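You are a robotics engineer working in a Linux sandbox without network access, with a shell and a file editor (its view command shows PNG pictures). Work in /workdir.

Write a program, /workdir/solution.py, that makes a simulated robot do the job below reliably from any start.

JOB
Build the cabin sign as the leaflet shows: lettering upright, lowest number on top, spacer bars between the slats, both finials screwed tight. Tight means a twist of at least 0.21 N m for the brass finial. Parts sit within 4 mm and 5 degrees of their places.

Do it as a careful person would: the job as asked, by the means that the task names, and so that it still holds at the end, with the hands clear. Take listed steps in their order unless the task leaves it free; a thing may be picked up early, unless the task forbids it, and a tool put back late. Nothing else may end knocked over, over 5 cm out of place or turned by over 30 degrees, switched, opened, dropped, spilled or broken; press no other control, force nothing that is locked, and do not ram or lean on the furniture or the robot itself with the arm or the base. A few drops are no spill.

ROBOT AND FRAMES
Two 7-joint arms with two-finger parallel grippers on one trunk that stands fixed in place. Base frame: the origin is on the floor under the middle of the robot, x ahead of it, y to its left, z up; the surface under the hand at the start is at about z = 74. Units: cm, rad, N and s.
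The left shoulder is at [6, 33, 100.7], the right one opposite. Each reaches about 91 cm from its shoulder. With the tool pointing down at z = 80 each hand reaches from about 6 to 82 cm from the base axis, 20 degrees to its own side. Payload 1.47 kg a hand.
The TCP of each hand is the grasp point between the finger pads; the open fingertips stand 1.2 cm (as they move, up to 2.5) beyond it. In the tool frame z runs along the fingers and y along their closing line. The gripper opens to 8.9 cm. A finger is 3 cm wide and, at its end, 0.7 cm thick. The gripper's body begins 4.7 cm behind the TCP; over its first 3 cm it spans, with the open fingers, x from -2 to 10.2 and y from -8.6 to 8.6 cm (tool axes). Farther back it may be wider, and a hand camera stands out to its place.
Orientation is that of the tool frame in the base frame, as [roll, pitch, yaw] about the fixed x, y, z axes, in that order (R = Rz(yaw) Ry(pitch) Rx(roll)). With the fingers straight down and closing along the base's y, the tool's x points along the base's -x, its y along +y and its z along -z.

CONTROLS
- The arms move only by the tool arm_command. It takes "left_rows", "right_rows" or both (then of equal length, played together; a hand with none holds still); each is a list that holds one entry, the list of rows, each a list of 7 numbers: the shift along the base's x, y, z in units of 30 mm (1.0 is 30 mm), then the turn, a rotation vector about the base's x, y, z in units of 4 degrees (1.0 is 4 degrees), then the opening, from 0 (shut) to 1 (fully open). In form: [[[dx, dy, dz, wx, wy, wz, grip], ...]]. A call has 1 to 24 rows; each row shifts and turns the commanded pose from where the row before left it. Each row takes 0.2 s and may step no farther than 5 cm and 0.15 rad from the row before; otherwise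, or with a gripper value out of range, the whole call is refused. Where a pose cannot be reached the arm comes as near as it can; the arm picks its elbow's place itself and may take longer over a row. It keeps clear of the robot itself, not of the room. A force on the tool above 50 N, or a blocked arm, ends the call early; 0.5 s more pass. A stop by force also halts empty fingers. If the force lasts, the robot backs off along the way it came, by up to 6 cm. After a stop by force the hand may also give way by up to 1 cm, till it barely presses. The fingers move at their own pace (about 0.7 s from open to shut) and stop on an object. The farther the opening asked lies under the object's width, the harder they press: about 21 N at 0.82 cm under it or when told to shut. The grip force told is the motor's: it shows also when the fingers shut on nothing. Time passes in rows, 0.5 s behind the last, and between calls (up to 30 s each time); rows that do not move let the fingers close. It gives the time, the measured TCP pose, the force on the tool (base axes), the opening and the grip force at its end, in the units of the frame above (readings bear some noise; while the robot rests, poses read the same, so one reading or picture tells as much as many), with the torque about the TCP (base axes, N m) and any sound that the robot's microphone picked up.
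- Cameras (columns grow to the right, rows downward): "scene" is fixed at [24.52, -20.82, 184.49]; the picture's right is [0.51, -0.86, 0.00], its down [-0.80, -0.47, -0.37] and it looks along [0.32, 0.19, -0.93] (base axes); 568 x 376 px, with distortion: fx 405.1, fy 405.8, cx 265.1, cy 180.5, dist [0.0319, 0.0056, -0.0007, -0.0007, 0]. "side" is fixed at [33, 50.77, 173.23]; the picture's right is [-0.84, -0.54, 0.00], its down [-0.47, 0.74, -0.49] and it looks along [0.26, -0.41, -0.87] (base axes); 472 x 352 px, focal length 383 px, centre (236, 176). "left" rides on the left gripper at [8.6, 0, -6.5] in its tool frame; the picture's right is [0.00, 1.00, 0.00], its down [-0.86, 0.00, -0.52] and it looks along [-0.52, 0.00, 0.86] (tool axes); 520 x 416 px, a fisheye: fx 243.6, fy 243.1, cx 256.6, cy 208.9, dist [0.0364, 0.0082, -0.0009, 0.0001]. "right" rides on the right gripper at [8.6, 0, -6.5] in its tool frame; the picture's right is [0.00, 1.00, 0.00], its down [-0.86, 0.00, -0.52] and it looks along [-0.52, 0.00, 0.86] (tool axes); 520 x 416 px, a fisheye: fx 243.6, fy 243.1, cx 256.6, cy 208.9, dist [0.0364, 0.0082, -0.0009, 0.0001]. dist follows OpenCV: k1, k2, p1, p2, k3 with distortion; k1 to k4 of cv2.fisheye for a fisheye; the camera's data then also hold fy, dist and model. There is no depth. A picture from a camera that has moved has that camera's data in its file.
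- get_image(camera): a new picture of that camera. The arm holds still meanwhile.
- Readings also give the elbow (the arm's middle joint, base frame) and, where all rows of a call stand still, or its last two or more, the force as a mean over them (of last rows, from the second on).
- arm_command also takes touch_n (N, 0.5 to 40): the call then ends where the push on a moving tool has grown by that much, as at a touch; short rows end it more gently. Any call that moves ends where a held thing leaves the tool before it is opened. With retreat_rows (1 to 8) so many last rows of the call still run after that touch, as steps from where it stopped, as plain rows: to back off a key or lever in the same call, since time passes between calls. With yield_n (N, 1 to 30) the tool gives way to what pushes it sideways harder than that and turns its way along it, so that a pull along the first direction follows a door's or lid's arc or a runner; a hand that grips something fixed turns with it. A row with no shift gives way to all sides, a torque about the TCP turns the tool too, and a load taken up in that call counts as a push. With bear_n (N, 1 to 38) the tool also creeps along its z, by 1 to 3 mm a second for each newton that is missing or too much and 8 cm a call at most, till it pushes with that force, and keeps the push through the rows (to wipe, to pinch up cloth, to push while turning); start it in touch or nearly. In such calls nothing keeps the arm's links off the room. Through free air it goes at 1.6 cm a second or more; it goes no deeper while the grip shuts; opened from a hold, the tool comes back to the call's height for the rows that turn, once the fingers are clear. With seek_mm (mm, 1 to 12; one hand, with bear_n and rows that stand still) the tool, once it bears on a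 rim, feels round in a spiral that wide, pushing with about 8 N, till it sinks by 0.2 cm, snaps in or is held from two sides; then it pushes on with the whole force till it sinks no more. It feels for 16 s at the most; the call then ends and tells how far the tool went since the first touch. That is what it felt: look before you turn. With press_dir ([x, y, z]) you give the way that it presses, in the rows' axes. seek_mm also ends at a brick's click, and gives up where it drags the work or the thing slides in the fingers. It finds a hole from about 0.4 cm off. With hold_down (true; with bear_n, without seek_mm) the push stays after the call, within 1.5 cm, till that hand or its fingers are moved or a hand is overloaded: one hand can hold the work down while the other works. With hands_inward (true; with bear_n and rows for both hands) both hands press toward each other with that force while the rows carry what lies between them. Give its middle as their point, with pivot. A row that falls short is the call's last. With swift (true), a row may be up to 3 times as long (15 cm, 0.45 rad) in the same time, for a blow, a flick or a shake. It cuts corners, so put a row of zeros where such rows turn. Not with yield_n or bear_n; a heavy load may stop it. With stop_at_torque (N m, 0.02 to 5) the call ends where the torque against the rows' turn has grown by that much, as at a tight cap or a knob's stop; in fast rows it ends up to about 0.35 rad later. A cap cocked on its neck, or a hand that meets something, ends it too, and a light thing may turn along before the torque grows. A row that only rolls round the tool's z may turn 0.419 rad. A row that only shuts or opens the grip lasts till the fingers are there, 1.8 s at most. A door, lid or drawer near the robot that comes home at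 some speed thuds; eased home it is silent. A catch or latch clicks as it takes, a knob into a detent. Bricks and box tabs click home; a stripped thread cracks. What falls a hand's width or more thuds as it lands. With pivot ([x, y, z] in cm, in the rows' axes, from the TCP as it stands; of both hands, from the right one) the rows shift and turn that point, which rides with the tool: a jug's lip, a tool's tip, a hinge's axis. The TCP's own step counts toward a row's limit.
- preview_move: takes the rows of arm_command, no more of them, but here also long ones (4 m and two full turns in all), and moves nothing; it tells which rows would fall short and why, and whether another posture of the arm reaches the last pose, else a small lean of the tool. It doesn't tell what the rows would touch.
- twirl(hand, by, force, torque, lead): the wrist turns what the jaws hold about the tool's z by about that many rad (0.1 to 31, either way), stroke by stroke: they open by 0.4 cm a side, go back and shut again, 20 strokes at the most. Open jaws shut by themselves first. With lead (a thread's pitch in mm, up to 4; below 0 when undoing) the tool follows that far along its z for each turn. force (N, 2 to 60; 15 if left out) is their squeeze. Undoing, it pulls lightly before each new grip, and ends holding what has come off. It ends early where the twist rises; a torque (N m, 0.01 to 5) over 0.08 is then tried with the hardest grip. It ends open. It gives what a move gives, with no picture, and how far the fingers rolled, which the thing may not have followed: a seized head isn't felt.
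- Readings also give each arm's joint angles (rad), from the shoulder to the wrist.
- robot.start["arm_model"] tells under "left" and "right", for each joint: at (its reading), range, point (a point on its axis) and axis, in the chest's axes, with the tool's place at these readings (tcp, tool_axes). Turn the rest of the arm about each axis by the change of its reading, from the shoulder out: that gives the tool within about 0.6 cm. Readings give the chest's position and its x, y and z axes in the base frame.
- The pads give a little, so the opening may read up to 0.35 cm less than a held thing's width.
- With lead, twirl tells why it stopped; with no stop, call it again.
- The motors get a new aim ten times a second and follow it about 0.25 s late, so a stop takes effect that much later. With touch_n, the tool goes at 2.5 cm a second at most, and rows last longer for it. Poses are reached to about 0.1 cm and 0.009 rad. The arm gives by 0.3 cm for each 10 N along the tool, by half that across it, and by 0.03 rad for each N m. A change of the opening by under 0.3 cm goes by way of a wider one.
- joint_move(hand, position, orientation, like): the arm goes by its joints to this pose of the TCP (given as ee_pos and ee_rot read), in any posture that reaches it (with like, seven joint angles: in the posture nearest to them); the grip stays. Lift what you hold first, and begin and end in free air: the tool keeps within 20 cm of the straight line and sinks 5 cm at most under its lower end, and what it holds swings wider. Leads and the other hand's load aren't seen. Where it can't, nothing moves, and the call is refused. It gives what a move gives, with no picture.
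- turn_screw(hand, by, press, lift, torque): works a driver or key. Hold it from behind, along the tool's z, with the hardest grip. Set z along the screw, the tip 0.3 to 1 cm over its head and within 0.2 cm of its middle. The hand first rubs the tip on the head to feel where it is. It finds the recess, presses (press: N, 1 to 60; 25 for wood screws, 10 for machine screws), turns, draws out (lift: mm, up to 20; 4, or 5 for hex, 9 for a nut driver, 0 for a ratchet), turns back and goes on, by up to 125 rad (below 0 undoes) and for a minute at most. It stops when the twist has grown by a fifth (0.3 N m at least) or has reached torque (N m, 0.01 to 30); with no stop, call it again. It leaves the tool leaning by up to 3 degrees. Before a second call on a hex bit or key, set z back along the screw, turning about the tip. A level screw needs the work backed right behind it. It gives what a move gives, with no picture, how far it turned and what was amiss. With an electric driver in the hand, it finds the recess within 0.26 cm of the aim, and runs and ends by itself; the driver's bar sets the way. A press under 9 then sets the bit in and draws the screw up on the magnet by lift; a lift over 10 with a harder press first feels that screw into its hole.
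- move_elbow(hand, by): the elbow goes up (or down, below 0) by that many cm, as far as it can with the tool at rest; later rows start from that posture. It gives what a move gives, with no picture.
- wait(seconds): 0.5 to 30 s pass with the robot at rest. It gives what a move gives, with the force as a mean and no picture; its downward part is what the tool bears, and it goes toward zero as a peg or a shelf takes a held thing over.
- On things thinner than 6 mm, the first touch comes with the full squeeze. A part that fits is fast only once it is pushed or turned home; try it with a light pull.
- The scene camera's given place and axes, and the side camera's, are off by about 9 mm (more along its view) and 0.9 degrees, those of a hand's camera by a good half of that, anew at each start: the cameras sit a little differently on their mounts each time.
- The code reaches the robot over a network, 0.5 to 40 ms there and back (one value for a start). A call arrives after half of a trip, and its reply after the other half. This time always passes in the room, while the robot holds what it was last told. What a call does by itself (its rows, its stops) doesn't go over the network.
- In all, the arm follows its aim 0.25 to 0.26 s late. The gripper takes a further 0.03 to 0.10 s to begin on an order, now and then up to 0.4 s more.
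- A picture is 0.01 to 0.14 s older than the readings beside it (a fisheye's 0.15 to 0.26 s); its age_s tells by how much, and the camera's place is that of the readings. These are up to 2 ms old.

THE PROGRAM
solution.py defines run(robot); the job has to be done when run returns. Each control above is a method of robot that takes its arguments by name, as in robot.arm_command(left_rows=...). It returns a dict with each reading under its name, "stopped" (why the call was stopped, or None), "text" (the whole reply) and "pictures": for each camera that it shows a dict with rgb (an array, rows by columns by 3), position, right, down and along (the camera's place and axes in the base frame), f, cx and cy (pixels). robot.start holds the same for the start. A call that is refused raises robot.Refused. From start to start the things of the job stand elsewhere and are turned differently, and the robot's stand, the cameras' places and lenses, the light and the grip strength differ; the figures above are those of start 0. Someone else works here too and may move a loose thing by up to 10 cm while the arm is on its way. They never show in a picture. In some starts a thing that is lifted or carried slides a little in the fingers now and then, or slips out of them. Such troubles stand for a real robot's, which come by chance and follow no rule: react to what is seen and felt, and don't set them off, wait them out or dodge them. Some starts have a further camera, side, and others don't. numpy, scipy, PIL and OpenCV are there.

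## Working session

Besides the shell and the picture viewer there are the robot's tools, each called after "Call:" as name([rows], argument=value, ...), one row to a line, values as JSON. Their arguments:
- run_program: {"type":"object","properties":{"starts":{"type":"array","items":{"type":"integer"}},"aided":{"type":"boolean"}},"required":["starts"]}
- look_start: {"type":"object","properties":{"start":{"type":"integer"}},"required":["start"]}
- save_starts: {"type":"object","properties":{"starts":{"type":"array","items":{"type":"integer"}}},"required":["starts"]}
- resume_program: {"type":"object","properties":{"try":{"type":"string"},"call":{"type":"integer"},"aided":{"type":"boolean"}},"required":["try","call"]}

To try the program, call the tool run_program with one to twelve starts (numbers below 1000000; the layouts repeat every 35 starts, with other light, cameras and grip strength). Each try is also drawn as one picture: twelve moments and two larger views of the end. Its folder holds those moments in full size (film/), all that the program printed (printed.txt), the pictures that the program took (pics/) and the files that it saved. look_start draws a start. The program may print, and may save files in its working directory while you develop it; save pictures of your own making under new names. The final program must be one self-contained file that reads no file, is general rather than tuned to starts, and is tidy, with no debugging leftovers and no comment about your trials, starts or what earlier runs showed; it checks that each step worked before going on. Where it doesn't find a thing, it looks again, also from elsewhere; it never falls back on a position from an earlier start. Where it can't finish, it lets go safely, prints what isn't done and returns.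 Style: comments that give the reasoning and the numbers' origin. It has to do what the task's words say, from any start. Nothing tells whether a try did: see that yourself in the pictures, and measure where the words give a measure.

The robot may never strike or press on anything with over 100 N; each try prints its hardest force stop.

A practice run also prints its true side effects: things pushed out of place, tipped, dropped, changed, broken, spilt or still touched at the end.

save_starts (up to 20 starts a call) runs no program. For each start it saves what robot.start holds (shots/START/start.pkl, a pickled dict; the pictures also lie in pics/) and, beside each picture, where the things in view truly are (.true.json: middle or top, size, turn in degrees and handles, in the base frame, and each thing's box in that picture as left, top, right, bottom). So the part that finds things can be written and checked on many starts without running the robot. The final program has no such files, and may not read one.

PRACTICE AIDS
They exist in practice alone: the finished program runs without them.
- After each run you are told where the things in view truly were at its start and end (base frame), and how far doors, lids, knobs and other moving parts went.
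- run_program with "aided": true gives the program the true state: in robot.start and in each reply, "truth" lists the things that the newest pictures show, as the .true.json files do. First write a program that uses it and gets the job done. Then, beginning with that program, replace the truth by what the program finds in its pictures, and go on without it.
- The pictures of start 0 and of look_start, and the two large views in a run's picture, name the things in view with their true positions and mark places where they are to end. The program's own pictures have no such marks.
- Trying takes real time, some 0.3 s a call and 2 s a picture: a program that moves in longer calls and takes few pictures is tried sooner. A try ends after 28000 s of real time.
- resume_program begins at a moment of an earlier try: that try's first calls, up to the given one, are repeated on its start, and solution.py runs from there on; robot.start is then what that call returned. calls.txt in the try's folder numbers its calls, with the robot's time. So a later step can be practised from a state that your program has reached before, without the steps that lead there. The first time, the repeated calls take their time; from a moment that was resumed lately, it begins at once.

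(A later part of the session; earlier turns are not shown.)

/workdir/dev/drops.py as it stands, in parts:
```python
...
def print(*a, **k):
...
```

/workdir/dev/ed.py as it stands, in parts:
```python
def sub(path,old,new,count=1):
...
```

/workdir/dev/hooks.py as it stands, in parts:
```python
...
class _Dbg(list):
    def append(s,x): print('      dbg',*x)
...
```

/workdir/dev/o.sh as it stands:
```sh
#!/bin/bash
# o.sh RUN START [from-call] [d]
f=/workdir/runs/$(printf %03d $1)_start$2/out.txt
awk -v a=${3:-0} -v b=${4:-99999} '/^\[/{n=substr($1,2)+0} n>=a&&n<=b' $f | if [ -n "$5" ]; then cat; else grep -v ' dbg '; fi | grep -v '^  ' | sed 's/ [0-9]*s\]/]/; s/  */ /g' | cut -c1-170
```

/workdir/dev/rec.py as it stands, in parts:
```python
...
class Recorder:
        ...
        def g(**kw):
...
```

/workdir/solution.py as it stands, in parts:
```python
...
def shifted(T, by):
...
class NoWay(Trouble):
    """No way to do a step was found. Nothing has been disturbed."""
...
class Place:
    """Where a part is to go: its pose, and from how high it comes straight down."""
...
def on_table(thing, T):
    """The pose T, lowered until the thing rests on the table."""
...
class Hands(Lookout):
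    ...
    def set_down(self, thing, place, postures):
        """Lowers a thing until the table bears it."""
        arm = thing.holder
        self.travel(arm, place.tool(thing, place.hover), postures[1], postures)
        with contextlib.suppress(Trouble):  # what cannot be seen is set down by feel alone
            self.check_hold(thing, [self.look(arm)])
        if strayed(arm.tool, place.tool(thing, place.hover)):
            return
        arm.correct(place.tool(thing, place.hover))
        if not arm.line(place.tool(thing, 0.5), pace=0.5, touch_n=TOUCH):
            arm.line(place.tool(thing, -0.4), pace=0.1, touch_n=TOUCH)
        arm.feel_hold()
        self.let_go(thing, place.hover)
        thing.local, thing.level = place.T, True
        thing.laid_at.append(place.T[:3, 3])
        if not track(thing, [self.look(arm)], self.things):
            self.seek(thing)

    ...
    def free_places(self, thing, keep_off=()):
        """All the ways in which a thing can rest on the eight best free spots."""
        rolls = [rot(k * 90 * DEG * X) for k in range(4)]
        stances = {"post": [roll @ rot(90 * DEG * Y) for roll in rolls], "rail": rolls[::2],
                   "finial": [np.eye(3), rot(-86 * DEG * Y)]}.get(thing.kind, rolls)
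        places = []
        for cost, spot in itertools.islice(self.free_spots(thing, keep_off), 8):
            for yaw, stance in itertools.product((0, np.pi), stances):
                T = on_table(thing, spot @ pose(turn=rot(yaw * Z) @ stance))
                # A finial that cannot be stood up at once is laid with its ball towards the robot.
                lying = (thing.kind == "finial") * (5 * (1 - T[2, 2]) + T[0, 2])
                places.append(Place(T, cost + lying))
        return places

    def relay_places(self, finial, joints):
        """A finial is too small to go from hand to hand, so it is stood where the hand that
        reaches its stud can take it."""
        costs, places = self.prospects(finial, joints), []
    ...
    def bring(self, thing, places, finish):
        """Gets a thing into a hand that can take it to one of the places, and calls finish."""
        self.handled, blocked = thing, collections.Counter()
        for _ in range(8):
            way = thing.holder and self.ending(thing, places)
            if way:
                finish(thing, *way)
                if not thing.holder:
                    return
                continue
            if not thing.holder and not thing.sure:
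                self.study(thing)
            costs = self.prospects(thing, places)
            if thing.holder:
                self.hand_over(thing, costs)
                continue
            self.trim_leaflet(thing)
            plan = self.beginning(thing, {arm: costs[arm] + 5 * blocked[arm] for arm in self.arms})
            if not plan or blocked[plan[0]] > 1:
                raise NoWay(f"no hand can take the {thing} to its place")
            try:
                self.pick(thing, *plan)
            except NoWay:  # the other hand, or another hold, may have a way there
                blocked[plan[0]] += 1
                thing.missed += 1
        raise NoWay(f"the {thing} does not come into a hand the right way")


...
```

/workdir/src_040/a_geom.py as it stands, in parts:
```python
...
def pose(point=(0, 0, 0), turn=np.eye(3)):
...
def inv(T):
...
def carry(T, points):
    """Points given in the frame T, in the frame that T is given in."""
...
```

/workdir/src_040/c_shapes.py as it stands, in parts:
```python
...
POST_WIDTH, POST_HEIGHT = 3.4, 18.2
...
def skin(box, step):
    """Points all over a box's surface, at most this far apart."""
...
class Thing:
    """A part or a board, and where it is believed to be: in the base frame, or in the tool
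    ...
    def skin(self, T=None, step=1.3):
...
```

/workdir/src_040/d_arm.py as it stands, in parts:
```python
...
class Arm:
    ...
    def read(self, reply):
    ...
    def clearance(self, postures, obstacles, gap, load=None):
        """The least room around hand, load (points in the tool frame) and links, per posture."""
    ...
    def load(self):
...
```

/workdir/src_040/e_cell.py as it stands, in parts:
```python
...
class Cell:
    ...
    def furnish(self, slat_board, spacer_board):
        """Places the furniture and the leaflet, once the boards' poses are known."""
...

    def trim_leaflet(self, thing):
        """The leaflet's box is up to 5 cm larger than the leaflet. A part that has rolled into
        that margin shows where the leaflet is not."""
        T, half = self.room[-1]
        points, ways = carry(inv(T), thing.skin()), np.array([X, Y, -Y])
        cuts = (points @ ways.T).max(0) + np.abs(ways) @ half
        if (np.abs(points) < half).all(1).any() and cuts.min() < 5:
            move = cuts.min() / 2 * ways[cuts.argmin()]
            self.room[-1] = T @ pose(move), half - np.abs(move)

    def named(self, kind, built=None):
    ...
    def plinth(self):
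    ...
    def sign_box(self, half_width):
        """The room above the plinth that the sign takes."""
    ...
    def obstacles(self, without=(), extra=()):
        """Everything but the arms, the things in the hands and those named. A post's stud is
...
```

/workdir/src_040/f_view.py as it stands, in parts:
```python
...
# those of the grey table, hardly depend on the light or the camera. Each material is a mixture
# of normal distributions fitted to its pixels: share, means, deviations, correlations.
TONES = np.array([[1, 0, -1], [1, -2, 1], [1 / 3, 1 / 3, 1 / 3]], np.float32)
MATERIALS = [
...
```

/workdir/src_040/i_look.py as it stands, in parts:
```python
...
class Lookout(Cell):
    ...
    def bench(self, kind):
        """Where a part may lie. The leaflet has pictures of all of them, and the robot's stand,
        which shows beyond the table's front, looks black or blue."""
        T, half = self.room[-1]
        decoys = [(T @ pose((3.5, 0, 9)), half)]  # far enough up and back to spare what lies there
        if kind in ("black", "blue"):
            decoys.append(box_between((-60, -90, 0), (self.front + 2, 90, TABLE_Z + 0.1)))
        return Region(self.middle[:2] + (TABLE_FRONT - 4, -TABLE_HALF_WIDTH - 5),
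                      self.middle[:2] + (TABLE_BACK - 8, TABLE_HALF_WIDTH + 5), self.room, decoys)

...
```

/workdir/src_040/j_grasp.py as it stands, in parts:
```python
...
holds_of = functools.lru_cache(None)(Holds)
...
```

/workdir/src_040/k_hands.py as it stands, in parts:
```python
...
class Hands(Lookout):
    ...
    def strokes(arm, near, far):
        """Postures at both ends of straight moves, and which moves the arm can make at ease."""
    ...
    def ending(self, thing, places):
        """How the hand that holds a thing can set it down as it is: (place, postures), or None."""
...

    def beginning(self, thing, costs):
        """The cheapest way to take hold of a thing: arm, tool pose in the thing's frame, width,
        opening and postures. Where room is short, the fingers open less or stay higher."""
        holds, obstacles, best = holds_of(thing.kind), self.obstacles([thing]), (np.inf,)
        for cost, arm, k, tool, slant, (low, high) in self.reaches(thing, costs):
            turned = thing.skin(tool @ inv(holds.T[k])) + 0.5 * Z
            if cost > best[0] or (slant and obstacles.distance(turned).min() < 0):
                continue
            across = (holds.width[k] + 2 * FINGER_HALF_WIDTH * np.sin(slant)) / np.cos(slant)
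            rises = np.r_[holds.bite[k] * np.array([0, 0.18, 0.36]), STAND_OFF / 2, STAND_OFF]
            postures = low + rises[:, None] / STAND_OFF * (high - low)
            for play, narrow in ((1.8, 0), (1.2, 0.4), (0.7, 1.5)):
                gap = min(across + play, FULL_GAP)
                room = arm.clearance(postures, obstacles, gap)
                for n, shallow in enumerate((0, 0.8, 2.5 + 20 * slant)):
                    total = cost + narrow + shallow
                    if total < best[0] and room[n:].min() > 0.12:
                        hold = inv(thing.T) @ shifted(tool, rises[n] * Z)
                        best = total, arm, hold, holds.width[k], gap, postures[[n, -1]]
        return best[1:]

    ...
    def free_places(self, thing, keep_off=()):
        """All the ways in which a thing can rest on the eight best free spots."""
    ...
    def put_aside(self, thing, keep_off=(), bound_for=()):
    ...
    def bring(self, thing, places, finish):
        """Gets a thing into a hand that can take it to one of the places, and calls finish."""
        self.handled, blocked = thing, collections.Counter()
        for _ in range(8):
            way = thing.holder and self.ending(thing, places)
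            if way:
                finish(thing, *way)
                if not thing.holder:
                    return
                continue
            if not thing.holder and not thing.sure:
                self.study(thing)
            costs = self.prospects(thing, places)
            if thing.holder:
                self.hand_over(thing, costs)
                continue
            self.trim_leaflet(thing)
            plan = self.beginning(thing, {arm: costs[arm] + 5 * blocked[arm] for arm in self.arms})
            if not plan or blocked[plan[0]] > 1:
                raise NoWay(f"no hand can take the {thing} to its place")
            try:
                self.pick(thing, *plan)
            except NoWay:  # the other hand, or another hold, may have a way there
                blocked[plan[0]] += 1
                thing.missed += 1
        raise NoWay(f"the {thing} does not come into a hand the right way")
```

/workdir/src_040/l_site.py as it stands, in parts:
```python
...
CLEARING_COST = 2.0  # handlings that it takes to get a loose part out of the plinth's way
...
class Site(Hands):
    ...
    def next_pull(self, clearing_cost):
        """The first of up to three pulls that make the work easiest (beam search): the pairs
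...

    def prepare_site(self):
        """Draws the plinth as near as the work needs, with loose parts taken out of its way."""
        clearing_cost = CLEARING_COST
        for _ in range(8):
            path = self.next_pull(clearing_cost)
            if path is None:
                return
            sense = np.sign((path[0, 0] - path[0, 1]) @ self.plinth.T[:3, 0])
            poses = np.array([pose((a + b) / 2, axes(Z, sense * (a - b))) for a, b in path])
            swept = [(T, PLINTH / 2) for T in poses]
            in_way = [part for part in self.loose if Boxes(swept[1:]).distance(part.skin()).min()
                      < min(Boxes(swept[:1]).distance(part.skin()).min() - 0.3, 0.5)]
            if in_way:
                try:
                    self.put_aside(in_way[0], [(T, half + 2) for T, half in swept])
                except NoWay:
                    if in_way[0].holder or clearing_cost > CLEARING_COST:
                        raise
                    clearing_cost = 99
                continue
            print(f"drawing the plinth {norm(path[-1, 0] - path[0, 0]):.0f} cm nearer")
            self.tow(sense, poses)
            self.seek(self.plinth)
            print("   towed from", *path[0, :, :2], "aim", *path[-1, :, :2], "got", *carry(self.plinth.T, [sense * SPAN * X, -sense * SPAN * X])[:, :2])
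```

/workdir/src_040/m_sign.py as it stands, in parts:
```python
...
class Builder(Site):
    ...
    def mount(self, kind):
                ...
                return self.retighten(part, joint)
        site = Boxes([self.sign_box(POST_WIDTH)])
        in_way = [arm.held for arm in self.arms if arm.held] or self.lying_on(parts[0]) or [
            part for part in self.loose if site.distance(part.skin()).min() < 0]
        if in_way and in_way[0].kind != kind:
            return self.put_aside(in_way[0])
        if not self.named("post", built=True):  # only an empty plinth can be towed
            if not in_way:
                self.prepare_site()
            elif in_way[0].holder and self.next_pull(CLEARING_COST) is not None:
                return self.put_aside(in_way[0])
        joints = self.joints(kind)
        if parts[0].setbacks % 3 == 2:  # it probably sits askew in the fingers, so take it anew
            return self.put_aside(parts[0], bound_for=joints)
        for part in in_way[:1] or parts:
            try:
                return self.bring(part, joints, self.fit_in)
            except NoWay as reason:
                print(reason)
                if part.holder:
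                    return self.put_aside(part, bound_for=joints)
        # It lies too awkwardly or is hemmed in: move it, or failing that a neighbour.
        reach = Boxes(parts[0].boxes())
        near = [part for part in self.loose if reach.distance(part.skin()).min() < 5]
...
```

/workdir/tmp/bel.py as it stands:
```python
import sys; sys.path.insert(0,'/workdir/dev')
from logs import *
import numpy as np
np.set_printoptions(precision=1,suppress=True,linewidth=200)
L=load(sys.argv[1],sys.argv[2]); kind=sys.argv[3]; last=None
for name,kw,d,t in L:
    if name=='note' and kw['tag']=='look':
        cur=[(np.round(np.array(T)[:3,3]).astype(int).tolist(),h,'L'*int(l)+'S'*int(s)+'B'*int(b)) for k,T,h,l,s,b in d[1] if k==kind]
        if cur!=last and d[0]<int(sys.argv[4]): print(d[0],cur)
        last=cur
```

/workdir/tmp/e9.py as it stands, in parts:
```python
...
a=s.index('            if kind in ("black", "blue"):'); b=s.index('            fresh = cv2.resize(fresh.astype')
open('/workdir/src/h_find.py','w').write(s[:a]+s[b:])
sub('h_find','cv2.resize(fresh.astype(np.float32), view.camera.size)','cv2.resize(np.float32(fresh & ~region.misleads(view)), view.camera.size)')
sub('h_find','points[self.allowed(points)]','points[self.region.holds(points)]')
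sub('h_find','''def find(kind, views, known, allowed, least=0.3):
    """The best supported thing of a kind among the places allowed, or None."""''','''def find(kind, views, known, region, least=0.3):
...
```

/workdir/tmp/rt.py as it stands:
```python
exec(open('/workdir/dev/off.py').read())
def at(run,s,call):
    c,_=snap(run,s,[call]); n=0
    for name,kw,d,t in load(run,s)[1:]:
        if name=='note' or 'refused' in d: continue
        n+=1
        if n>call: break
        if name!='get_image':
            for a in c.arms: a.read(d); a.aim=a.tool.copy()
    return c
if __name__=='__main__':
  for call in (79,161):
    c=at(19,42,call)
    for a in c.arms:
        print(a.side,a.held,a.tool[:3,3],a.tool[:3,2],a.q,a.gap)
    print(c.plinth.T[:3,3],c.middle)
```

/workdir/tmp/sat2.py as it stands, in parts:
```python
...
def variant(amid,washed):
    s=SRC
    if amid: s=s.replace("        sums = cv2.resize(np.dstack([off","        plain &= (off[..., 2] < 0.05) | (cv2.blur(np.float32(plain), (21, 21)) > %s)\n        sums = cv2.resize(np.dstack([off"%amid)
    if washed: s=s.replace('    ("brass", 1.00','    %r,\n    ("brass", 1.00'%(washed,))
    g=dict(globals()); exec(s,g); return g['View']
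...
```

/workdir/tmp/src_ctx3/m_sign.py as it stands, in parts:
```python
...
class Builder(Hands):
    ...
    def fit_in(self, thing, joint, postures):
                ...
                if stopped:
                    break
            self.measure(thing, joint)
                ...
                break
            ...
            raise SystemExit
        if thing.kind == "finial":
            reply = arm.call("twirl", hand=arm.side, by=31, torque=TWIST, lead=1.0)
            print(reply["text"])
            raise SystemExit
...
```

```bash
cd /workdir && export OMP_NUM_THREADS=1 && python - <<'E'
import sys; sys.path.insert(0,'dev')
from ed import *
sub('f_view','''    ("brass", 1.00''','''    ("cream", 0.30, (-0.020, -0.020, 0.190), (0.045, 0.040, 0.055), (-0.30, 0.30, -0.30)),
    ("brass", 1.00''')
sub('f_view','''# of normal distributions fitted to its pixels: share, means, deviations, correlations.
''','''# of normal distributions fitted to its pixels: weight, means, deviations, correlations. The
# third cream is what overexposure leaves of it.
''')
sub('i_look','''        """Where a part may lie. The leaflet has pictures of all of them, and the robot's stand,
        which shows beyond the table's front, looks black or blue."""''','''        """Where a part may lie. The leaflet has pictures of all of them and is cream down to its
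        foot, and the robot's stand, which shows beyond the table's front, looks black or blue."""''')
sub('i_look','''        if kind in ("black", "blue"):
''','''        if kind == "spacer":
            decoys.append((T, half))
        elif kind in ("black", "blue"):
''')
sub('e_cell','''    def trim_leaflet(self, thing):
        """The leaflet's box is up to 5 cm larger than the leaflet. A part that has rolled into
        that margin shows where the leaflet is not."""''','''    def trim_leaflet(self, finial):
        """The leaflet's box is up to 5 cm larger than the leaflet. A finial that has rolled into
        that margin shows where the leaflet is not."""''')
sub('e_cell','points, ways = carry(inv(T), thing.skin())','points, ways = carry(inv(T), finial.skin())')
sub('k_hands','''            self.trim_leaflet(thing)
''','''            if thing.kind == "finial":
                self.trim_leaflet(thing)
''')
E
(python dev/surv.py 40:1084 38:1067 27:103 28:60 > tmp/o1.txt &  python dev/surv.py 27:49 40:1083 26:77 26:68 > tmp/o2.txt; wait); cat tmp/o1.txt tmp/o2.txt; dev/o.sh 40 152 0 | grep -v 'off \|at 0.3\|entered\|seat ' | head -40
```

```text
40:1084 28 black[-0.04 -0.23 -0.48]
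38:1067 24 (post leans; tilt 88) (post leans; tilt 88)
27:103 22 (black leans; tilt 4) (post leans; tilt 89) (spacer leans; tilt 90)
28:60 24 (post leans; tilt 0) (rail leans; tilt 22)
27:49 20
40:1083 23 (black leans; tilt 4) (post leans; tilt 89) (spacer leans; tilt 90)
26:77 20 (black leans; tilt 0) finial[-0.06  0.25  0.  ]LS post[ 0.1  -0.21 -0.4 ]L
26:68 22 black[-0.13 -0.14 -0.16] (post leans; tilt 89) (spacer leans; tilt 90)
[53] == checkpoint post
[53] drawing the plinth 3 cm nearer
[59] hooked left [ 0.5 0. -0.87] [ 0.01 -0.16 -1.13] [ 0.1 -0.6 0.6]
[61] pinched 4.42 4.35 [-2.27 0.4 0.64]
[62] towed [ 0.13 -0.33 -0.94] 4.42 [ 2.6 -2.5 0.4]
[74] review plinth [65.79 7.86 75.8 ] True lost
[74] towed from [69.02 20.34] [65.49 -5.42] aim [66.12 21.11] [65.9 -4.89] got [66.17 20.85] [65.4 -5.14]
[74] drawing the plinth 10 cm nearer
[80] hooked left [ 0.64 0. -0.77] [ 0.04 -0.14 -1.11] [ 0.3 0.2 -0.5]
[82] pinched 4.4 4.35 [ 0.01 -0.3 0.22]
[83] towed [ 0.1 0.26 -0.89] 4.4 [4.1 2.6 0.4]
[95] review plinth [60.69 7.17 75.8 ] True lost
[95] towed from [65.4 -5.14] [66.17 20.85] aim [55.4 -5.14] [66.63 18.31] got [55.54 -4.76] [65.84 19.11]
[155] built True [-0.03 0.03 0. ] [ 0.02 -0.11 -0.24]
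[155] == checkpoint post
[168] no hand can take the post to its place
[168] no hand can draw the post out
[180] review post [80.65 8.98 75.7 ] True lost
[180] == checkpoint post
[192] no hand can take the post to its place
[192] no hand can draw the post out
[204] review post [80.64 8.95 75.7 ] True lost
[237] review post [80.65 8.96 75.7 ] True lost
[237] == checkpoint post
[247] no hand can take the post to its place
[247] no hand can draw the post out
[259] review post [80.64 8.96 75.7 ] True lost
[259] == checkpoint post
[271] no hand can take the post to its place
[271] no hand can draw the post out
[283] review post [80.64 8.95 75.7 ] True lost
[283] == checkpoint post
[295] no hand can take the post to its place
[295] no hand can draw the post out
[307] review post [80.64 8.96 75.7 ] True lost
[340] review post [80.65 8.97 75.7 ] True lost
[340] == checkpoint post
[350] no hand can take the post to its place
[350] no hand can draw the post out
[362] review post [80.64 8.95 75.7 ] True lost
```

View /workdir/runs/040_start152/film.png

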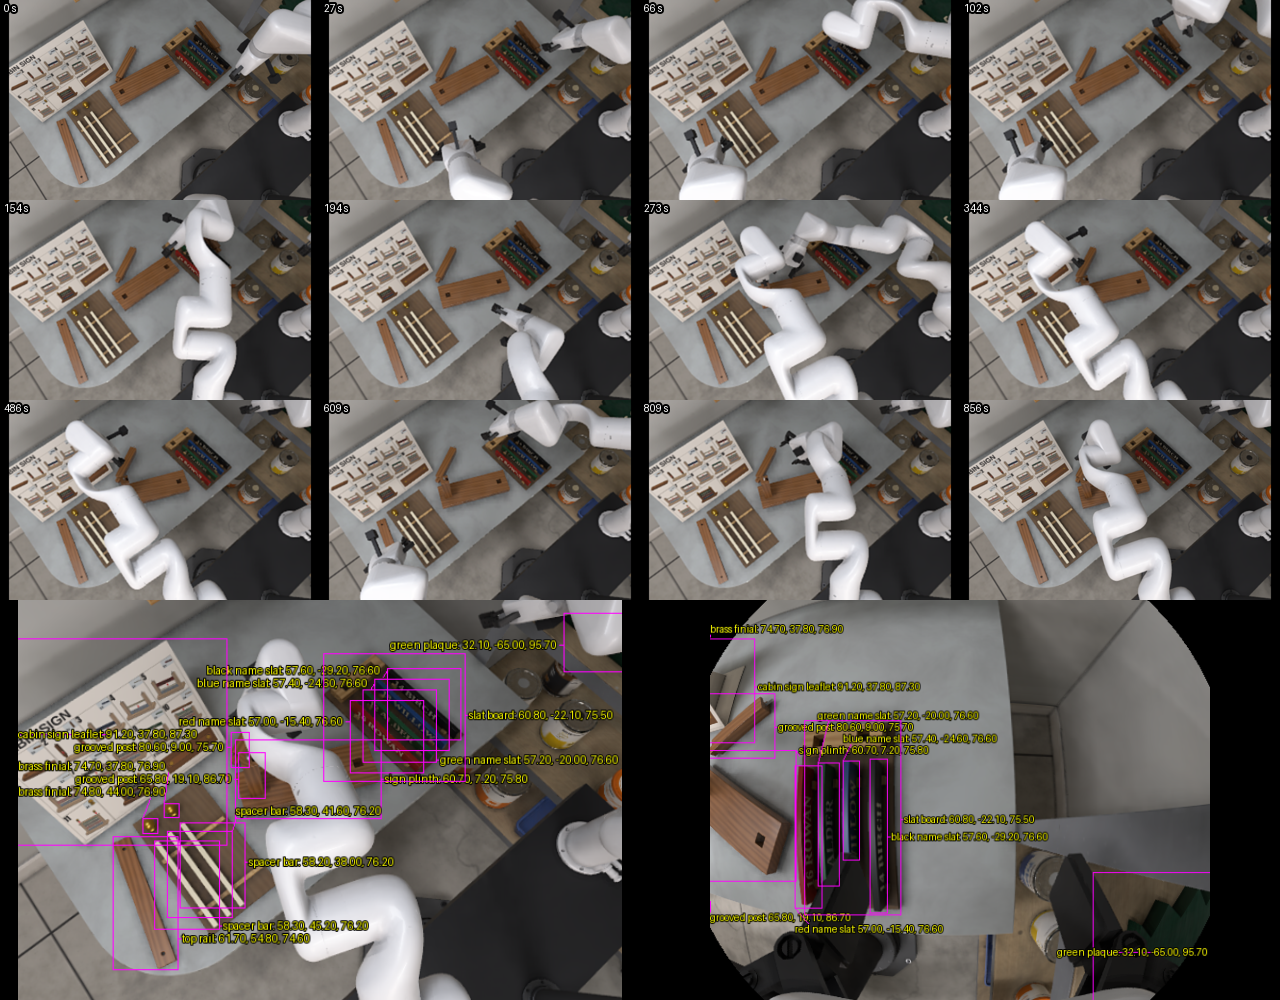

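```bash
cd /workdir && export OMP_NUM_THREADS=1 && cat src/d_arm.py src/b_kin.py && cat > tmp/states.py <<'E'
# collects, for each logged full run, the believed state when the first post is about to be picked
exec(open('/workdir/dev/off.py').read())
out={}
for f in sorted(glob.glob('/workdir/runs/0[234]*_start*/log.pkl')):
    run,s=f.split('/')[-2].split('_start'); L=load(run,s)
    notes=[d for name,kw,d,t in L if name=='note' and kw['tag']=='look']
    k=[i for i,d in enumerate(notes) if any(t[0]=='post' and t[2] for t in d[1])]
    if not k or notes[0][1]: continue
    st={k_:v for k_,v in L[0][2].items() if k_!='pictures'}
    st['pictures']={a:{**L[0][2]['pictures'][a],'rgb':np.zeros((416,520,0),np.uint8)} for a in('left','right')}
    out[run,s]=st,notes[k[0]-1][1]
pickle.dump(out,open('/workdir/tmp/states.pkl','wb')); print(len(out))
E
python tmp/states.py
```

```text
# --------------------------------------------------------------------------------------
# The hand's bulk, and one arm's plain moves.
# --------------------------------------------------------------------------------------
FULL_GAP = 8.9
FINGER_HALF_WIDTH = 1.5
TIP = 2.45  # fingertips beyond the TCP at openings up to 4 cm
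TOUCH = 3.5  # N; six times the noise of the force reading
SNAG = 12.0  # N; far more than any part weighs


class Trouble(Exception):
    """A step did not go as planned. Whoever catches this looks again and tries anew."""


class NoWay(Trouble):
    """No way to do a step was found. Nothing has been disturbed."""


class Lost(Trouble):
    """A thing was not found anywhere on the bench."""


@functools.lru_cache(None)
def hand_boxes(gap):
    """The hand as boxes in the tool frame, the six boxes of the fingers first."""
    # The fingers ride on 5.5 cm links: tips 1.2 cm beyond the TCP when open, 2.5 at most.
    tip = np.sqrt(5.5 ** 2 - (3.55 - (FULL_GAP - gap) / 2) ** 2) - 3.0
    g, w = gap / 2, FINGER_HALF_WIDTH
    pieces = [((-w, g, tip - 1.8), (w, g + 0.75, tip)),
              ((-w, g, tip - 4.2), (w, g + 1.35, tip - 1.8)),
              ((-w, g, tip - 5.8), (w, g + 2.1, tip - 4.2)),
              ((-1.3, g + 0.5, tip - 9.8), (1.3, g + 4.3, tip - 5.8))]
    boxes = [box_between(np.multiply(a, (1, side, 1)), np.multiply(b, (1, side, 1)))
             for a, b in pieces for side in (1, -1)]
    camera = rot(-31 * DEG * Y)
    return boxes + [box_between((-2.4, -5.2, -7.0), (2.4, 5.2, -4.7)),
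                    box_between((-3.2, -5.2, -10.0), (3.2, 5.2, -7.0)),
                    box_between((-3.8, -5.6, -19.0), (3.8, 5.6, -10.0)),
                    box_between((-6.1, -1.7, -11.9), (-3.9, 1.7, -8.1)),
                    (pose((9.4, 0, -7.9), camera), np.array([1.6, 1.8, 1.5])),
                    (pose((5.8, 0, -10.6), camera), np.array([2.8, 0.7, 0.6]))]


@functools.lru_cache(None)
def hand_skin(gap):
    """Points on the hand, and the room that each needs: little for fingers, which work
    close to things, more for the body, whose points lie farther apart."""
    groups = [skin(box, 1.0 if k < 6 else 2.2) for k, box in enumerate(hand_boxes(gap))]
    needs = [np.full(len(group), 0.0 if k < 6 else 0.5) for k, group in enumerate(groups)]
    return np.vstack(groups), np.concatenate(needs)


def tenth(value):
    return round(float(value), 1)


class Arm:
    # Radii that hold the upper arm, the forearm's two stretches, wrist and flange, and the
    # elbow's housing and the forearm's strut, which stand out sideways.
    LINK_RADII = np.array([8.5, 8.0, 7.0, 6.5, 5.0, 5.5, 4.5])

    def __init__(self, robot, side):
        self.robot, self.side = robot, side
        start = robot.start
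        chest = pose(start["chest position"], rot(rotvec(np.array(start["chest axes"]).T)))
        self.chain = Chain(start["arm_model"][side], chest)
        self.bias = np.zeros(3)  # from the pose readings to where the hand camera puts the tool
        self.sightings = []
        self.read(start)
        self.aim = self.tool.copy()  # the commanded pose, from which rows count
        self.grip = 1.0
        self.held = None
        self.camera = Camera(start["pictures"][side])
        self.settled = True
        self.other = None

    def read(self, reply):
        def value(name):
            return np.array(reply[f"{self.side}_{name}"], float)

        turn = Rotation.from_euler("xyz", value("ee_rot")).as_matrix()
        self.tool = pose(value("ee_pos") + self.bias, turn)
        self.q, self.gap = value("joint angles"), float(value("finger_gap"))
        self.force = value("mean force" if f"{self.side}_mean force" in reply else "contact_force")

    def locate(self, given):
        """Takes the tool's pose from the camera's, since things are measured against that.
        It differs from the plain reading by a constant in the tool's axes, where the mount is
        not as documented, and by one in the base's. Least squares tells the two apart."""
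        tool, R = given @ inv(MOUNT), self.tool[:3, :3]
        self.sightings.append(np.c_[R, np.eye(3), tool[:3, 3] - self.tool[:3, 3] + self.bias,
                                    rotvec(tool[:3, :3] @ R.T)])
        rows = np.vstack([*self.sightings, 0.2 * np.eye(3, 8, 3)])
        mount = small_move(np.linalg.lstsq(rows[:, :6], rows[:, 6:], rcond=None)[0][:3].T.ravel())
        tool = self.camera.placed(given) @ inv(mount @ MOUNT)
        change = tool[:3, 3] - self.tool[:3, 3]
        self.bias, self.aim, self.tool = self.bias + change, shifted(self.aim, change), tool

    def call(self, control, **arguments):
        try:
            reply = getattr(self.robot, control)(**arguments)
        except self.robot.Refused as refusal:
            raise NoWay(f"{control} was refused: {refusal}") from refusal
        self.read(reply)
        self.settled = control == "wait"
        return reply

    def skeleton(self, q):
        """For N postures: the tool poses, and both ends of each of the seven links."""
        T, points, ways = self.chain.forward(q)
        elbow, wrist = points[:, 3], points[:, 4]
        bend = wrist + ways[:, 4] * ((elbow - wrist) * ways[:, 4]).sum(1)[:, None] * 0.7
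        top, flange = (T[:, :3, 3] - back * T[:, :3, 2] for back in (25.0, 20.0))
        outward = ways * np.sign(self.chain.shoulder[1])  # the arms are mirror images
        housing, strut = 7.5 * outward[:, 3], 5.5 * outward[:, 5]
        return (T, np.stack([points[:, 0], elbow, bend, wrist, top, elbow, bend + strut], 1),
                np.stack([elbow, bend, wrist, top, flange, elbow + housing, wrist + strut], 1))

    def boxes(self, q=None, gap=None):
        """Hand and links as boxes in the base frame, now or in another posture."""
        T, starts, ends = self.skeleton(self.q if q is None else q)
        tool = self.tool if q is None else T[0]
        hand = hand_boxes(tenth(self.gap if gap is None else gap))
        boxes = [(tool @ B, half) for B, half in hand]
        for a, b, r in zip(starts[0], ends[0], 0.9 * self.LINK_RADII):
            frame = axes(b - a, np.cross(b - a, Z) + 0.01 * tool[:3, 0])
            boxes.append((pose((a + b) / 2, frame), np.array([r, r, norm(b - a) / 2 + 0.7 * r])))
        return boxes

    def clearance(self, postures, obstacles, gap, load=None):
        """The least room around hand, load (points in the tool frame) and links, per posture."""
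        points, needs = hand_skin(tenth(gap))
        if load is not None:
            points, needs = np.vstack([points, load]), np.r_[needs, np.zeros(len(load))]
        share = np.linspace(0.2, 1, 5)[:, None, None]
        needs = np.r_[needs, np.tile(self.LINK_RADII, 5)]
        room = []
        for T, starts, ends in zip(*self.skeleton(postures)):
            links = (starts + share * (ends - starts)).reshape(-1, 3)
            room.append((obstacles.distance(np.vstack([carry(T, points), links])) - needs).min())
        return np.array(room)

    def rows(self, steps, **options):
        """Plays steps of (shift, rotation vector), 24 to a call. Returns why it stopped."""
        rows = [[*map(float, shift / 3), *map(float, turn / (4 * DEG)), float(self.grip)]
                for shift, turn in steps]
        for first in range(0, len(rows), 24):
            reply = self.call("arm_command", **{f"{self.side}_rows": [rows[first:first + 24]]},
                              **options)
            if reply["stopped"]:
                self.aim = self.tool.copy()
                self.feel_hold()
                return reply["stopped"]
        return None

    def line(self, goal, pace=3.0, rest=0, **options):
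        """A straight move, pace cm to a row, then so many rows at rest. Returns why it
        stopped early, if it did."""
        shift, turn = goal[:3, 3] - self.aim[:3, 3], rotvec(goal[:3, :3] @ self.aim[:3, :3].T)
        count = int(np.ceil(max(norm(shift) / pace, norm(turn) / 0.13, 0.1)))
        still = (np.zeros(3), np.zeros(3))
        stopped = self.rows([(shift / count, turn / count)] * count + [still] * rest, **options)
        if not stopped:
            self.aim, self.settled = goal.copy(), rest >= 2
        elif "touch_n" in options:
            # After a touch the commanded pose stays on the line, level with the tool.
            way = unit(shift)
            self.aim = shifted(goal, way * np.dot(self.tool[:3, 3] - goal[:3, 3], way))
        return stopped

    def glide(self, goal, pace=3.0, rest=0):
        """A straight move through free air, which has to arrive."""
        stopped = self.line(goal, pace, rest)
        distance, angle = apart(self.tool, goal)
        if stopped or distance > 0.8 or angle > 0.05:
            self.aim = self.tool.copy()
            raise Trouble(stopped or f"the {self.side} hand fell short of a pose")

    def correct(self, goal):
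        """A small move in free air that counts from the measured pose, which takes out the
        millimetre or so by which the arm misses its aim."""
        self.aim = self.tool.copy()
        self.glide(goal, pace=1.0, rest=2)

    def roll(self, angle, step, **options):
        """Turns about the tool's z, clockwise as seen from the wrist. Returns why it stopped."""
        count = int(abs(angle) / step + 0.999) or 1
        stopped = self.rows([(np.zeros(3), self.aim[:3, 2] * angle / count)] * count, **options)
        self.aim = self.tool.copy()
        return stopped

    def weigh(self):
        """The downward force on the tool, to about 0.2 N."""
        self.call("wait", seconds=1.0)
        return -self.force[2]

    def feel_hold(self):
        if self.held and self.gap < 0.5:  # the thinnest part keeps the fingers 0.85 cm apart
            raise Trouble(f"the {self.held} has slipped out of the fingers")

    def swing(self, q, goal):
        """Goes by the joints to the posture q, in which the tool has the pose goal. Returns
        whether the robot accepted that."""
        angles = Rotation.from_matrix(goal[:3, :3]).as_euler("xyz")
        try:
            reply = self.call("joint_move", hand=self.side, like=q.tolist(),
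                              position=(goal[:3, 3] - self.bias).tolist(),
                              orientation=angles.tolist())
        except NoWay:
            return False
        self.aim = self.tool.copy() if reply["stopped"] else goal.copy()
        self.feel_hold()
        if reply["stopped"]:
            raise Trouble(reply["stopped"])
        return True

    def fingers(self, gap):
        """Opens to this gap, or grips with full force at 0."""
        if abs(gap / FULL_GAP - self.grip) > 0.005:
            self.grip = float(np.clip(gap / FULL_GAP, 0, 1))
            self.line(self.aim)

    def settle(self):
        """Pictures are up to 0.26 s old, and the arm creeps on that long after a move."""
        if not self.settled:
            self.call("wait", seconds=0.5)

    def load(self):
        return self.held.skin(self.held.local) if self.held else None


# --------------------------------------------------------------------------------------
# Kinematics of one arm, from robot.start["arm_model"].
# --------------------------------------------------------------------------------------
class Chain:
    def __init__(self, model, chest):
        self.at = np.array(model["at"])
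        self.low, self.high = np.array(model["range"]).T
        self.points = carry(chest, model["point"])
        self.axes = unit(np.array(model["axis"]) @ chest[:3, :3].T)
        self.tool = chest @ pose(model["tcp"], rot(rotvec(np.array(model["tool_axes"]).T)))
        self.shoulder = self.points[0]
        self.cross = skew(self.axes)
        self.hand = np.sign(self.axes[6] @ self.tool[:3, 2])  # the two wrists count oppositely

    def forward(self, q):
        """For N postures: the tool poses, and a point on each joint's axis and that axis."""
        change = np.atleast_2d(q) - self.at
        n = len(change)
        R, t = np.tile(np.eye(3), (n, 1, 1)), np.zeros((n, 3))
        points, ways = np.empty((n, 7, 3)), np.empty((n, 7, 3))
        for j, K in enumerate(self.cross):
            points[:, j], ways[:, j] = R @ self.points[j] + t, R @ self.axes[j]
            a = change[:, j, None, None]
            R = R @ (np.eye(3) + np.sin(a) * K + (1 - np.cos(a)) * (K @ K))
            t = points[:, j] - R @ self.points[j]
        T = np.tile(np.eye(4), (n, 1, 1))
        T[:, :3, :3], T[:, :3, 3] = R @ self.tool[:3, :3], R @ self.tool[:3, 3] + t
        return T, points, ways

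    def solve(self, goals, seeds=None):
        """Postures for N tool poses, and which of them reach their pose.

        Joint 3 stays as in the seed (0 by default: elbow on top), which leaves six joints
        for damped Newton steps. Seeded postures are not wrapped, so that they stay on the
        seed's side of the joints' ends."""
        goals = np.reshape(goals, (-1, 4, 4))
        if seeds is None:
            q = np.tile([0.0, 0.2, 0.0, 1.6, 0.0, 1.3, 0.0], (len(goals), 1))
            wrist = goals[:, :3, 3] - 25.0 * goals[:, :3, 2] - self.shoulder
            q[:, 0] = np.arctan2(wrist[:, 1], wrist[:, 0]) * np.sign(self.axes[0, 2])
            T, _, ways = self.forward(q)
            x, wanted = T[:, :3, 0], goals[:, :3, 0]
            q[:, 6] = np.arctan2((np.cross(x, wanted) * ways[:, 6]).sum(1), (x * wanted).sum(1))
        else:
            q = np.array(np.broadcast_to(seeds, (len(goals), 7)))
        lever = 25.0  # cm that weigh as much as a radian: about the length of the hand
        miss = np.full(len(q), np.inf)
        for _ in range(24):
            busy = miss > 0.005
            if not busy.any():
                break
            T, points, ways = self.forward(q[busy])
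            turn = rotvec(goals[busy, :3, :3] @ T[:, :3, :3].transpose(0, 2, 1))
            error = np.hstack([goals[busy, :3, 3] - T[:, :3, 3], lever * turn])
            J = np.concatenate([np.cross(ways, T[:, None, :3, 3] - points), lever * ways], 2)
            J[:, 2] = 0
            miss[busy] = norm(error)
            damping = (0.05 + 0.5 * miss[busy])[:, None, None] * np.eye(7)
            step = np.linalg.solve(J @ J.transpose(0, 2, 1) + damping, J @ error[..., None])
            q[busy] += step[..., 0] / np.maximum(1, np.abs(step).max(1) / 0.6)
        if seeds is None:
            q[:, ::2] = wrap(q[:, ::2])
        return q, miss < 0.05

    def turn_ahead(self, q):
        """How far the wrist can still turn clockwise, per posture."""
        return self.high[6] - q[..., 6] if self.hand > 0 else q[..., 6] - self.low[6]

    @staticmethod
    def cramped(q):
        """Which postures are so tightly folded that joint_move may choose another instead."""
        return (q[..., 1] < -1.35) | (q[..., 3] > 2.8) | (q[..., 5] < 0.1)

    @staticmethod
    def stretched(q):
        """Which postures are within about 0.2 rad of a straight elbow."""
        return q[..., 3] < 0.62

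    def room(self, q):
        """The least distance of any joint from its ends, per posture."""
        return np.minimum(q - self.low, self.high - q).min(-1)

80
```

```bash
cd /workdir && export OMP_NUM_THREADS=1 && python - <<'E'
import sys; sys.path.insert(0,'dev')
from ed import *
sub('k_hands','''    def beginning(self, thing, costs):''','''    def beginning(self, thing, costs, keep_off=()):''')
sub('k_hands','''        holds, obstacles, best = holds_of(thing.kind), self.obstacles([thing]), (np.inf,)''','''        holds, obstacles, best = holds_of(thing.kind), self.obstacles([thing], keep_off), (np.inf,)''')
E
cat > tmp/shadow.py <<'E'
exec(open('/workdir/dev/off.py').read())
S=pickle.load(open('/workdir/tmp/states.pkl','rb'))
def cell_of(key):
    st,things=S[key]
    class R: start=st
    c=Builder(R)
    for kind,T,h,level,sure,built in things:
        t=Thing(kind,np.array(T)); t.level,t.sure,t.built=level,sure,built; c.things.append(t)
    c.furnish(c.named('slat board')[0].T,c.named('spacer board')[0].T); c.unseen=[]
    return c
if __name__=='__main__':
  for key in sorted(S,key=lambda k:int(k[1])%35)[int(sys.argv[1])::2]:
    c=cell_of(key); t0=time.time(); out=[]
    for p in c.loose:
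        costs=dict.fromkeys(c.arms,holds_of(p.kind).cost)
        if not c.beginning(p,costs,[c.sign_box(POST_WIDTH/2)]):
            out.append((p.kind,p.T[:2,3].round(),'SHADOW' if c.beginning(p,costs) else 'never'))
    print(int(key[1])%35,key,round(time.time()-t0),'plinth',c.plinth.T[:2,3].round(),*out,flush=True)
E
(timeout 570 python tmp/shadow.py 0 > tmp/o1.txt &  timeout 570 python tmp/shadow.py 1 > tmp/o2.txt; wait); cat tmp/o1.txt tmp/o2.txt | wc -l;  cat tmp/o1.txt tmp/o2.txt | sort -n | grep 'SHADOW\|never'; head -3 tmp/o1.txt
```

```text
80
9 ('026', '79') 9 plinth [58. -1.] ('post', array([83., -1.]), 'SHADOW')
12 ('027', '47') 12 plinth [62.  9.] ('post', array([81.,  9.]), 'SHADOW')
12 ('030', '82') 11 plinth [61.  7.] ('post', array([81.,  9.]), 'SHADOW')
12 ('040', '152') 11 plinth [61.  7.] ('post', array([81.,  9.]), 'SHADOW')
25 ('028', '60') 10 plinth [49. -8.] ('spacer', array([72., 17.]), 'never')
34 ('030', '104') 10 plinth [45.  7.] ('black', array([ 58., -36.]), 'never')
34 ('040', '1084') 10 plinth [45.  7.] ('spacer', array([76., 48.]), 'never') ('spacer', array([77., 30.]), 'never')
0 ('023', '70') 9 plinth [63.  4.]
2 ('027', '37') 7 plinth [51.  6.]
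3 ('023', '73') 7 plinth [32. -7.]
```

```bash
cd /workdir && export OMP_NUM_THREADS=1 && python - <<'E'
import sys; sys.path.insert(0,'dev')
from ed import *
sub('l_site','''    def prepare_site(self):''','''    def cut_off(self, part):
        """Whether a loose part can be taken now, but not once the sign stands before it."""
        costs, sign = dict.fromkeys(self.arms, holds_of(part.kind).cost), self.sign_box(POST_WIDTH / 2)
        return not self.beginning(part, costs, [sign]) and bool(self.beginning(part, costs))

    def prepare_site(self):''')
sub('l_site','''        costs, sign = dict.fromkeys(self.arms, holds_of(part.kind).cost), self.sign_box(POST_WIDTH / 2)
''','''        costs = dict.fromkeys(self.arms, holds_of(part.kind).cost)
        sign = self.sign_box(POST_WIDTH / 2)
''')
sub('m_sign','''                self.prepare_site()
            elif in_way[0].holder and self.next_pull(CLEARING_COST) is not None:
                return self.put_aside(in_way[0])
        joints = self.joints(kind)
''','''                self.prepare_site()
                in_way = list(filter(self.cut_off, self.loose))
                if [part.kind for part in in_way] not in ([], [kind]):
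                    return self.put_aside(in_way[0])
            elif in_way[0].holder and self.next_pull(CLEARING_COST) is not None:
                return self.put_aside(in_way[0])
        parts, joints = in_way[:1] or parts, self.joints(kind)
''')
sub('m_sign','for part in in_way[:1] or parts:','for part in parts:')
E
dev/o.sh 40 161 480 | grep -v 'off \|at 0.3\|entered\|seat ' | head -70; python tmp/bel.py 40 161 finial 800 | tail -12; cat dev/drops.py
```

```text
[517] built True [ 0.04 0.01 -0.09] [ 0. -0.39 -0.01]
[517] plinth was [58.16 6.16 75.8 ] [54.52 83.83]
[529] review plinth [58.19 6.19 75.8 ] True lost
[529] plinth is [58.19 6.19 75.8 ] [54.83 83.63]
[529] == checkpoint finial
[532] the finial is not where it was
[544] review finial [70.75 31.85 77.55] True lost
[544] == checkpoint finial
[563] DROP finial [ 62.83 26.78 101.12]
[565] the finial has slipped out of the fingers
[579] review finial [62.84 26.73 76.75] True lost
[579] == checkpoint finial
[597] the finial has slipped out of the fingers
[599] stopped in row 1 (left hand): the held thing left the tool; the commanded pose is now the measured one
[612] review finial [70.02 25.53 75.37] False lost
[612] == checkpoint finial
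[625] no hand can take the finial to its place
[634] DROP finial [74.47 41.31 89.52]
[636] the finial has slipped out of the fingers
[649] review finial [74.18 38.49 76.15] False lost
[649] == checkpoint finial
[649] no hand can take the finial to its place
[658] no hand can take the finial to its place
[668] DROP finial [67.3 26.51 90.63]
[670] the finial has slipped out of the fingers
[684] review finial [69.91 29.8 76.24] False lost
[684] == checkpoint finial
[693] no hand can take the finial to its place
[693] no hand can take the finial to its place
[702] the finial cannot be set down
[715] review plinth [58.29 6.12 75.8 ] True lost
[715] == checkpoint finial
[715] the hands cannot pass the finial to each other
[715] the hands cannot pass the finial to each other
[728] review plinth [58.19 6.2 75.8 ] True lost
[728] == checkpoint finial
[728] the hands cannot pass the finial to each other
[741] review plinth [58.21 6.18 75.8 ] True lost
[741] == checkpoint finial
[741] the hands cannot pass the finial to each other
[741] the hands cannot pass the finial to each other
[754] review plinth [58.21 6.15 75.8 ] True lost
[754] == checkpoint finial
[754] the hands cannot pass the finial to each other
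[754] the hands cannot pass the finial to each other
[754] Traceback (most recent call last):
RuntimeError: dev cap

[754] CRASH RuntimeError('dev cap')
[754] end; cpu 558 s, wall 2572 s
582 [([63, 27, 77], None, 'L'), ([74, 45, 78], None, 'LS')]
592 [([63, 27, 77], None, 'LS'), ([74, 45, 78], None, 'LS')]
606 [([63, 27, 84], None, ''), ([74, 45, 78], None, 'LS')]
616 [([70, 26, 75], None, ''), ([74, 45, 78], None, 'LS')]
628 [([70, 26, 75], None, 'S'), ([74, 45, 78], None, 'LS')]
643 [([70, 26, 75], None, 'S'), ([74, 41, 88], None, '')]
652 [([70, 25, 75], None, 'S'), ([74, 38, 76], None, '')]
662 [([70, 25, 75], None, 'S'), ([74, 39, 76], None, 'S')]
677 [([67, 26, 89], None, ''), ([74, 39, 76], None, 'S')]
687 [([70, 30, 76], None, ''), ([74, 39, 76], None, 'S')]
697 [([70, 30, 76], None, 'S'), ([74, 39, 76], None, 'S')]
708 [([1, 0, 2], 'left', 'S'), ([74, 39, 76], None, 'S')]

# ---- DEV ONLY: lets things fall, to practise the recovery ----
_rng = np.random.default_rng(int(_time.time() * 1000) % 100000)
_DROPS = collections.Counter(); _DUE = [None]
_pick0, _follow0 = Hands.pick, Cell.follow
def _drop(arm):
    _DUE[0] = None
    print("   DROP", arm.held, arm.tool[:3, 3])
    arm.fingers(arm.gap + 1.0); arm.fingers(0); arm.feel_hold()
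def _pick1(self, thing, arm, *a):
    _pick0(self, thing, arm, *a)
    if thing.kind in _KINDS and _DROPS[thing] < _EACH and sum(_DROPS.values()) < _MOST and _rng.random() < _CHANCE:
        _DROPS[thing] += 1; _DUE[0] = arm
        if _rng.random() < 0.4:
            arm.line(pose(arm.aim[:3, 3], rot(_rng.normal(0, 0.08, 3)) @ arm.aim[:3, :3]))
            _drop(arm)
def _follow1(arm, path, goal):
    if _DUE[0] is arm:
        q = arm.q + _rng.uniform(0.1, 0.9) * (path[0] - arm.q)
        _follow0(arm, [q], arm.chain.forward(q)[0][0])
        _drop(arm)
    _follow0(arm, path, goal)
Hands.pick, Cell.follow = _pick1, staticmethod(_follow1)
def _recover3(c):
    _TROUBLES[0] += 1
    if _TROUBLES[0] > 9 + sum(_DROPS.values()) or _REC[0].n - _CALL0 > 1500: raise RuntimeError('dev cap')
    return _recover(c)
Builder.recover = _recover3
_print0 = print
def print(*a, **k):
    if a and not str(a[0]).startswith(('the sign', 'giving', 'CRASH')): a = (' ' + str(a[0]), *a[1:])
    _print0(*a, **k)
```

```bash
cd /workdir && export OMP_NUM_THREADS=1 && sed -n '695,704p' runs/040_start161/calls.txt | cut -c1-200; cat > tmp/t161.py <<'E'
exec(open('/workdir/tmp/rt.py').read().split("if __name")[0])
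c0=at(40,161,697); f0=c0.named('finial')[0]; print('lying',f0.T)
c=at(40,161,712); f=c.left.held; print(f.local,c.left.gap)
t0=time.time(); pl=c.free_places(f); print(len(pl),time.time()-t0)
for p in pl[:4]: print(p.T[:3,3],(p.T@inv(f.local))[:3,2],(p.T@inv(f.local))[:3,3])
print(c.ending(f,pl))
ob=c.obstacles([f]); a=c.left
for p in pl:
    near=(p.T@inv(f.local))[None]; q,g=c.strokes(a,near,pose(6*Z)@near)
    print(p.T[2,2].round(1),near[0,2,2].round(2),g[0],a.clearance(np.linspace(*q[0],4),ob,a.gap+1.2).min().round(2) if g[0] else '',end='; ')
E
python tmp/t161.py
```

```text
695 1207.6 s joint_move
696 1208.7 s wait
697 1208.7 s get_image
698 1209.9 s arm_command
699 1211.0 s arm_command
700 1214.3 s arm_command
701 1216.0 s arm_command
702 1219.3 s arm_command
703 1250.8 s wait
704 1251.5 s arm_command
lying [[ 0.12 -0.83 -0.55 69.96]
 [-0.    0.55 -0.83 29.75]
 [ 0.99  0.1   0.06 76.21]
 [ 0.    0.    0.    1.  ]]
[[-0.52  0.26  0.82  0.8 ]
 [-0.22  0.88 -0.42  0.  ]
 [-0.83 -0.4  -0.4   1.81]
 [ 0.    0.    0.    1.  ]] 2.74
32 0.08410120010375977
[45.72 13.38 76.75] [-0.41 -0.82 -0.4 ] [46.92 14.95 76.82]
[45.72 13.38 75.45] [ 0.51 -0.11 -0.85] [45.46 13.82 77.36]
[45.72 13.38 76.75] [ 0.41  0.82 -0.4 ] [44.53 11.8  76.82]
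[45.72 13.38 75.45] [-0.51  0.11 -0.85] [45.99 12.93 77.36]
None
1.0 -0.4 False ; 0.1 -0.85 False ; 1.0 -0.4 True -0.49; 0.1 -0.85 True -4.84; 1.0 -0.4 False ; 0.1 -0.85 False ; 1.0 -0.4 True -0.49; 0.1 -0.85 True -4.84; 1.0 -0.4 True -0.49; 0.1 -0.85 True -5.57; 1.0 -0.4 False ; 0.1 -0.85 False ; 1.0 -0.4 True -3.45; 0.1 -0.85 True -3.49; 1.0 -0.4 False ; 0.1 -0.85 True -0.05; 1.0 -0.4 True -0.49; 0.1 -0.85 True -2.83; 1.0 -0.4 False ; 0.1 -0.85 True -0.05; 1.0 -0.4 False ; 0.1 -0.85 True -3.11; 1.0 -0.4 False ; 0.1 -0.85 True -0.05; 1.0 -0.4 True -7.36; 0.1 -0.85 True -5.11; 1.0 -0.4 False ; 0.1 -0.85 False ; 1.0 -0.4 True -7.51; 0.1 -0.85 True -0.05; 1.0 -0.4 False ; 0.1 -0.85 True -0.05; 
```

```bash
cd /workdir && export OMP_NUM_THREADS=1 && python - <<'E'
import sys; sys.path.insert(0,'dev')
from ed import *
sub('k_hands','''                places.append(Place(T, cost + lying))
        return places
''','''                places.append(Place(T, cost + lying))
        if thing.kind == "finial" and thing.holder:  # a fingertip may reach lower than it does
            places += [Place(shifted(place.T, rise * Z), place.cost + 15 * rise)
                       for place in places for rise in (0.4, 0.8, 1.2)]
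        return places
''')
sub('k_hands','''        thing.local, thing.level = place.T, True
''','''        thing.local, thing.level = on_table(thing, place.T), True
''')
sub('k_hands','''            if not thing.holder and not thing.sure:
''','''            if thing.holder and thing.kind == "finial":
                raise NoWay("the finial is not held the right way")
            if not thing.holder and not thing.sure:
''')
E
python tmp/t161.py | sed -n '9p;14,15p' | cut -c1-200; python dev/build.py final; python tmp/lint.py; wc solution.py
```

```text
128 0.09172749519348145
(<__main__.Place object at 0x7f6893a3fef0>, array([[ 0.3 ,  0.16,  0.  ,  2.53,  2.06,  0.17,  1.34],
       [ 0.33, -0.07,  0.  ,  2.66,  1.46,  0.13,  1.97]]))
undefined call refusal
undefined mount reason
undefined build trouble
undefined run trouble
['        self.grooves = np.zeros(4)  # what earlier pictures said for each face of a post', '    """A step did not go as planned. Whoever catches this looks again and tries anew."""', '        T, starts, ends = self.skeleton(self.q if q is None else q)', '        for a, b, r in zip(starts[0], ends[0], 0.9 * self.LINK_RADII):', '        for T, starts, ends in zip(*self.skeleton(postures)):', '            links = (starts + share * (ends - starts)).reshape(-1, 3)', '        for earlier in thing.laid_at:  # if it has to be moved again, that spot was no good', '            cost += 2 * (norm(spots - earlier) < 6)']
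  2845  18799 147683 solution.py
```

```bash
cd /workdir && cp solution.py tmp/solution_041.py && cp -r src src_041 && python dev/build.py
```

```text
(no output)
```

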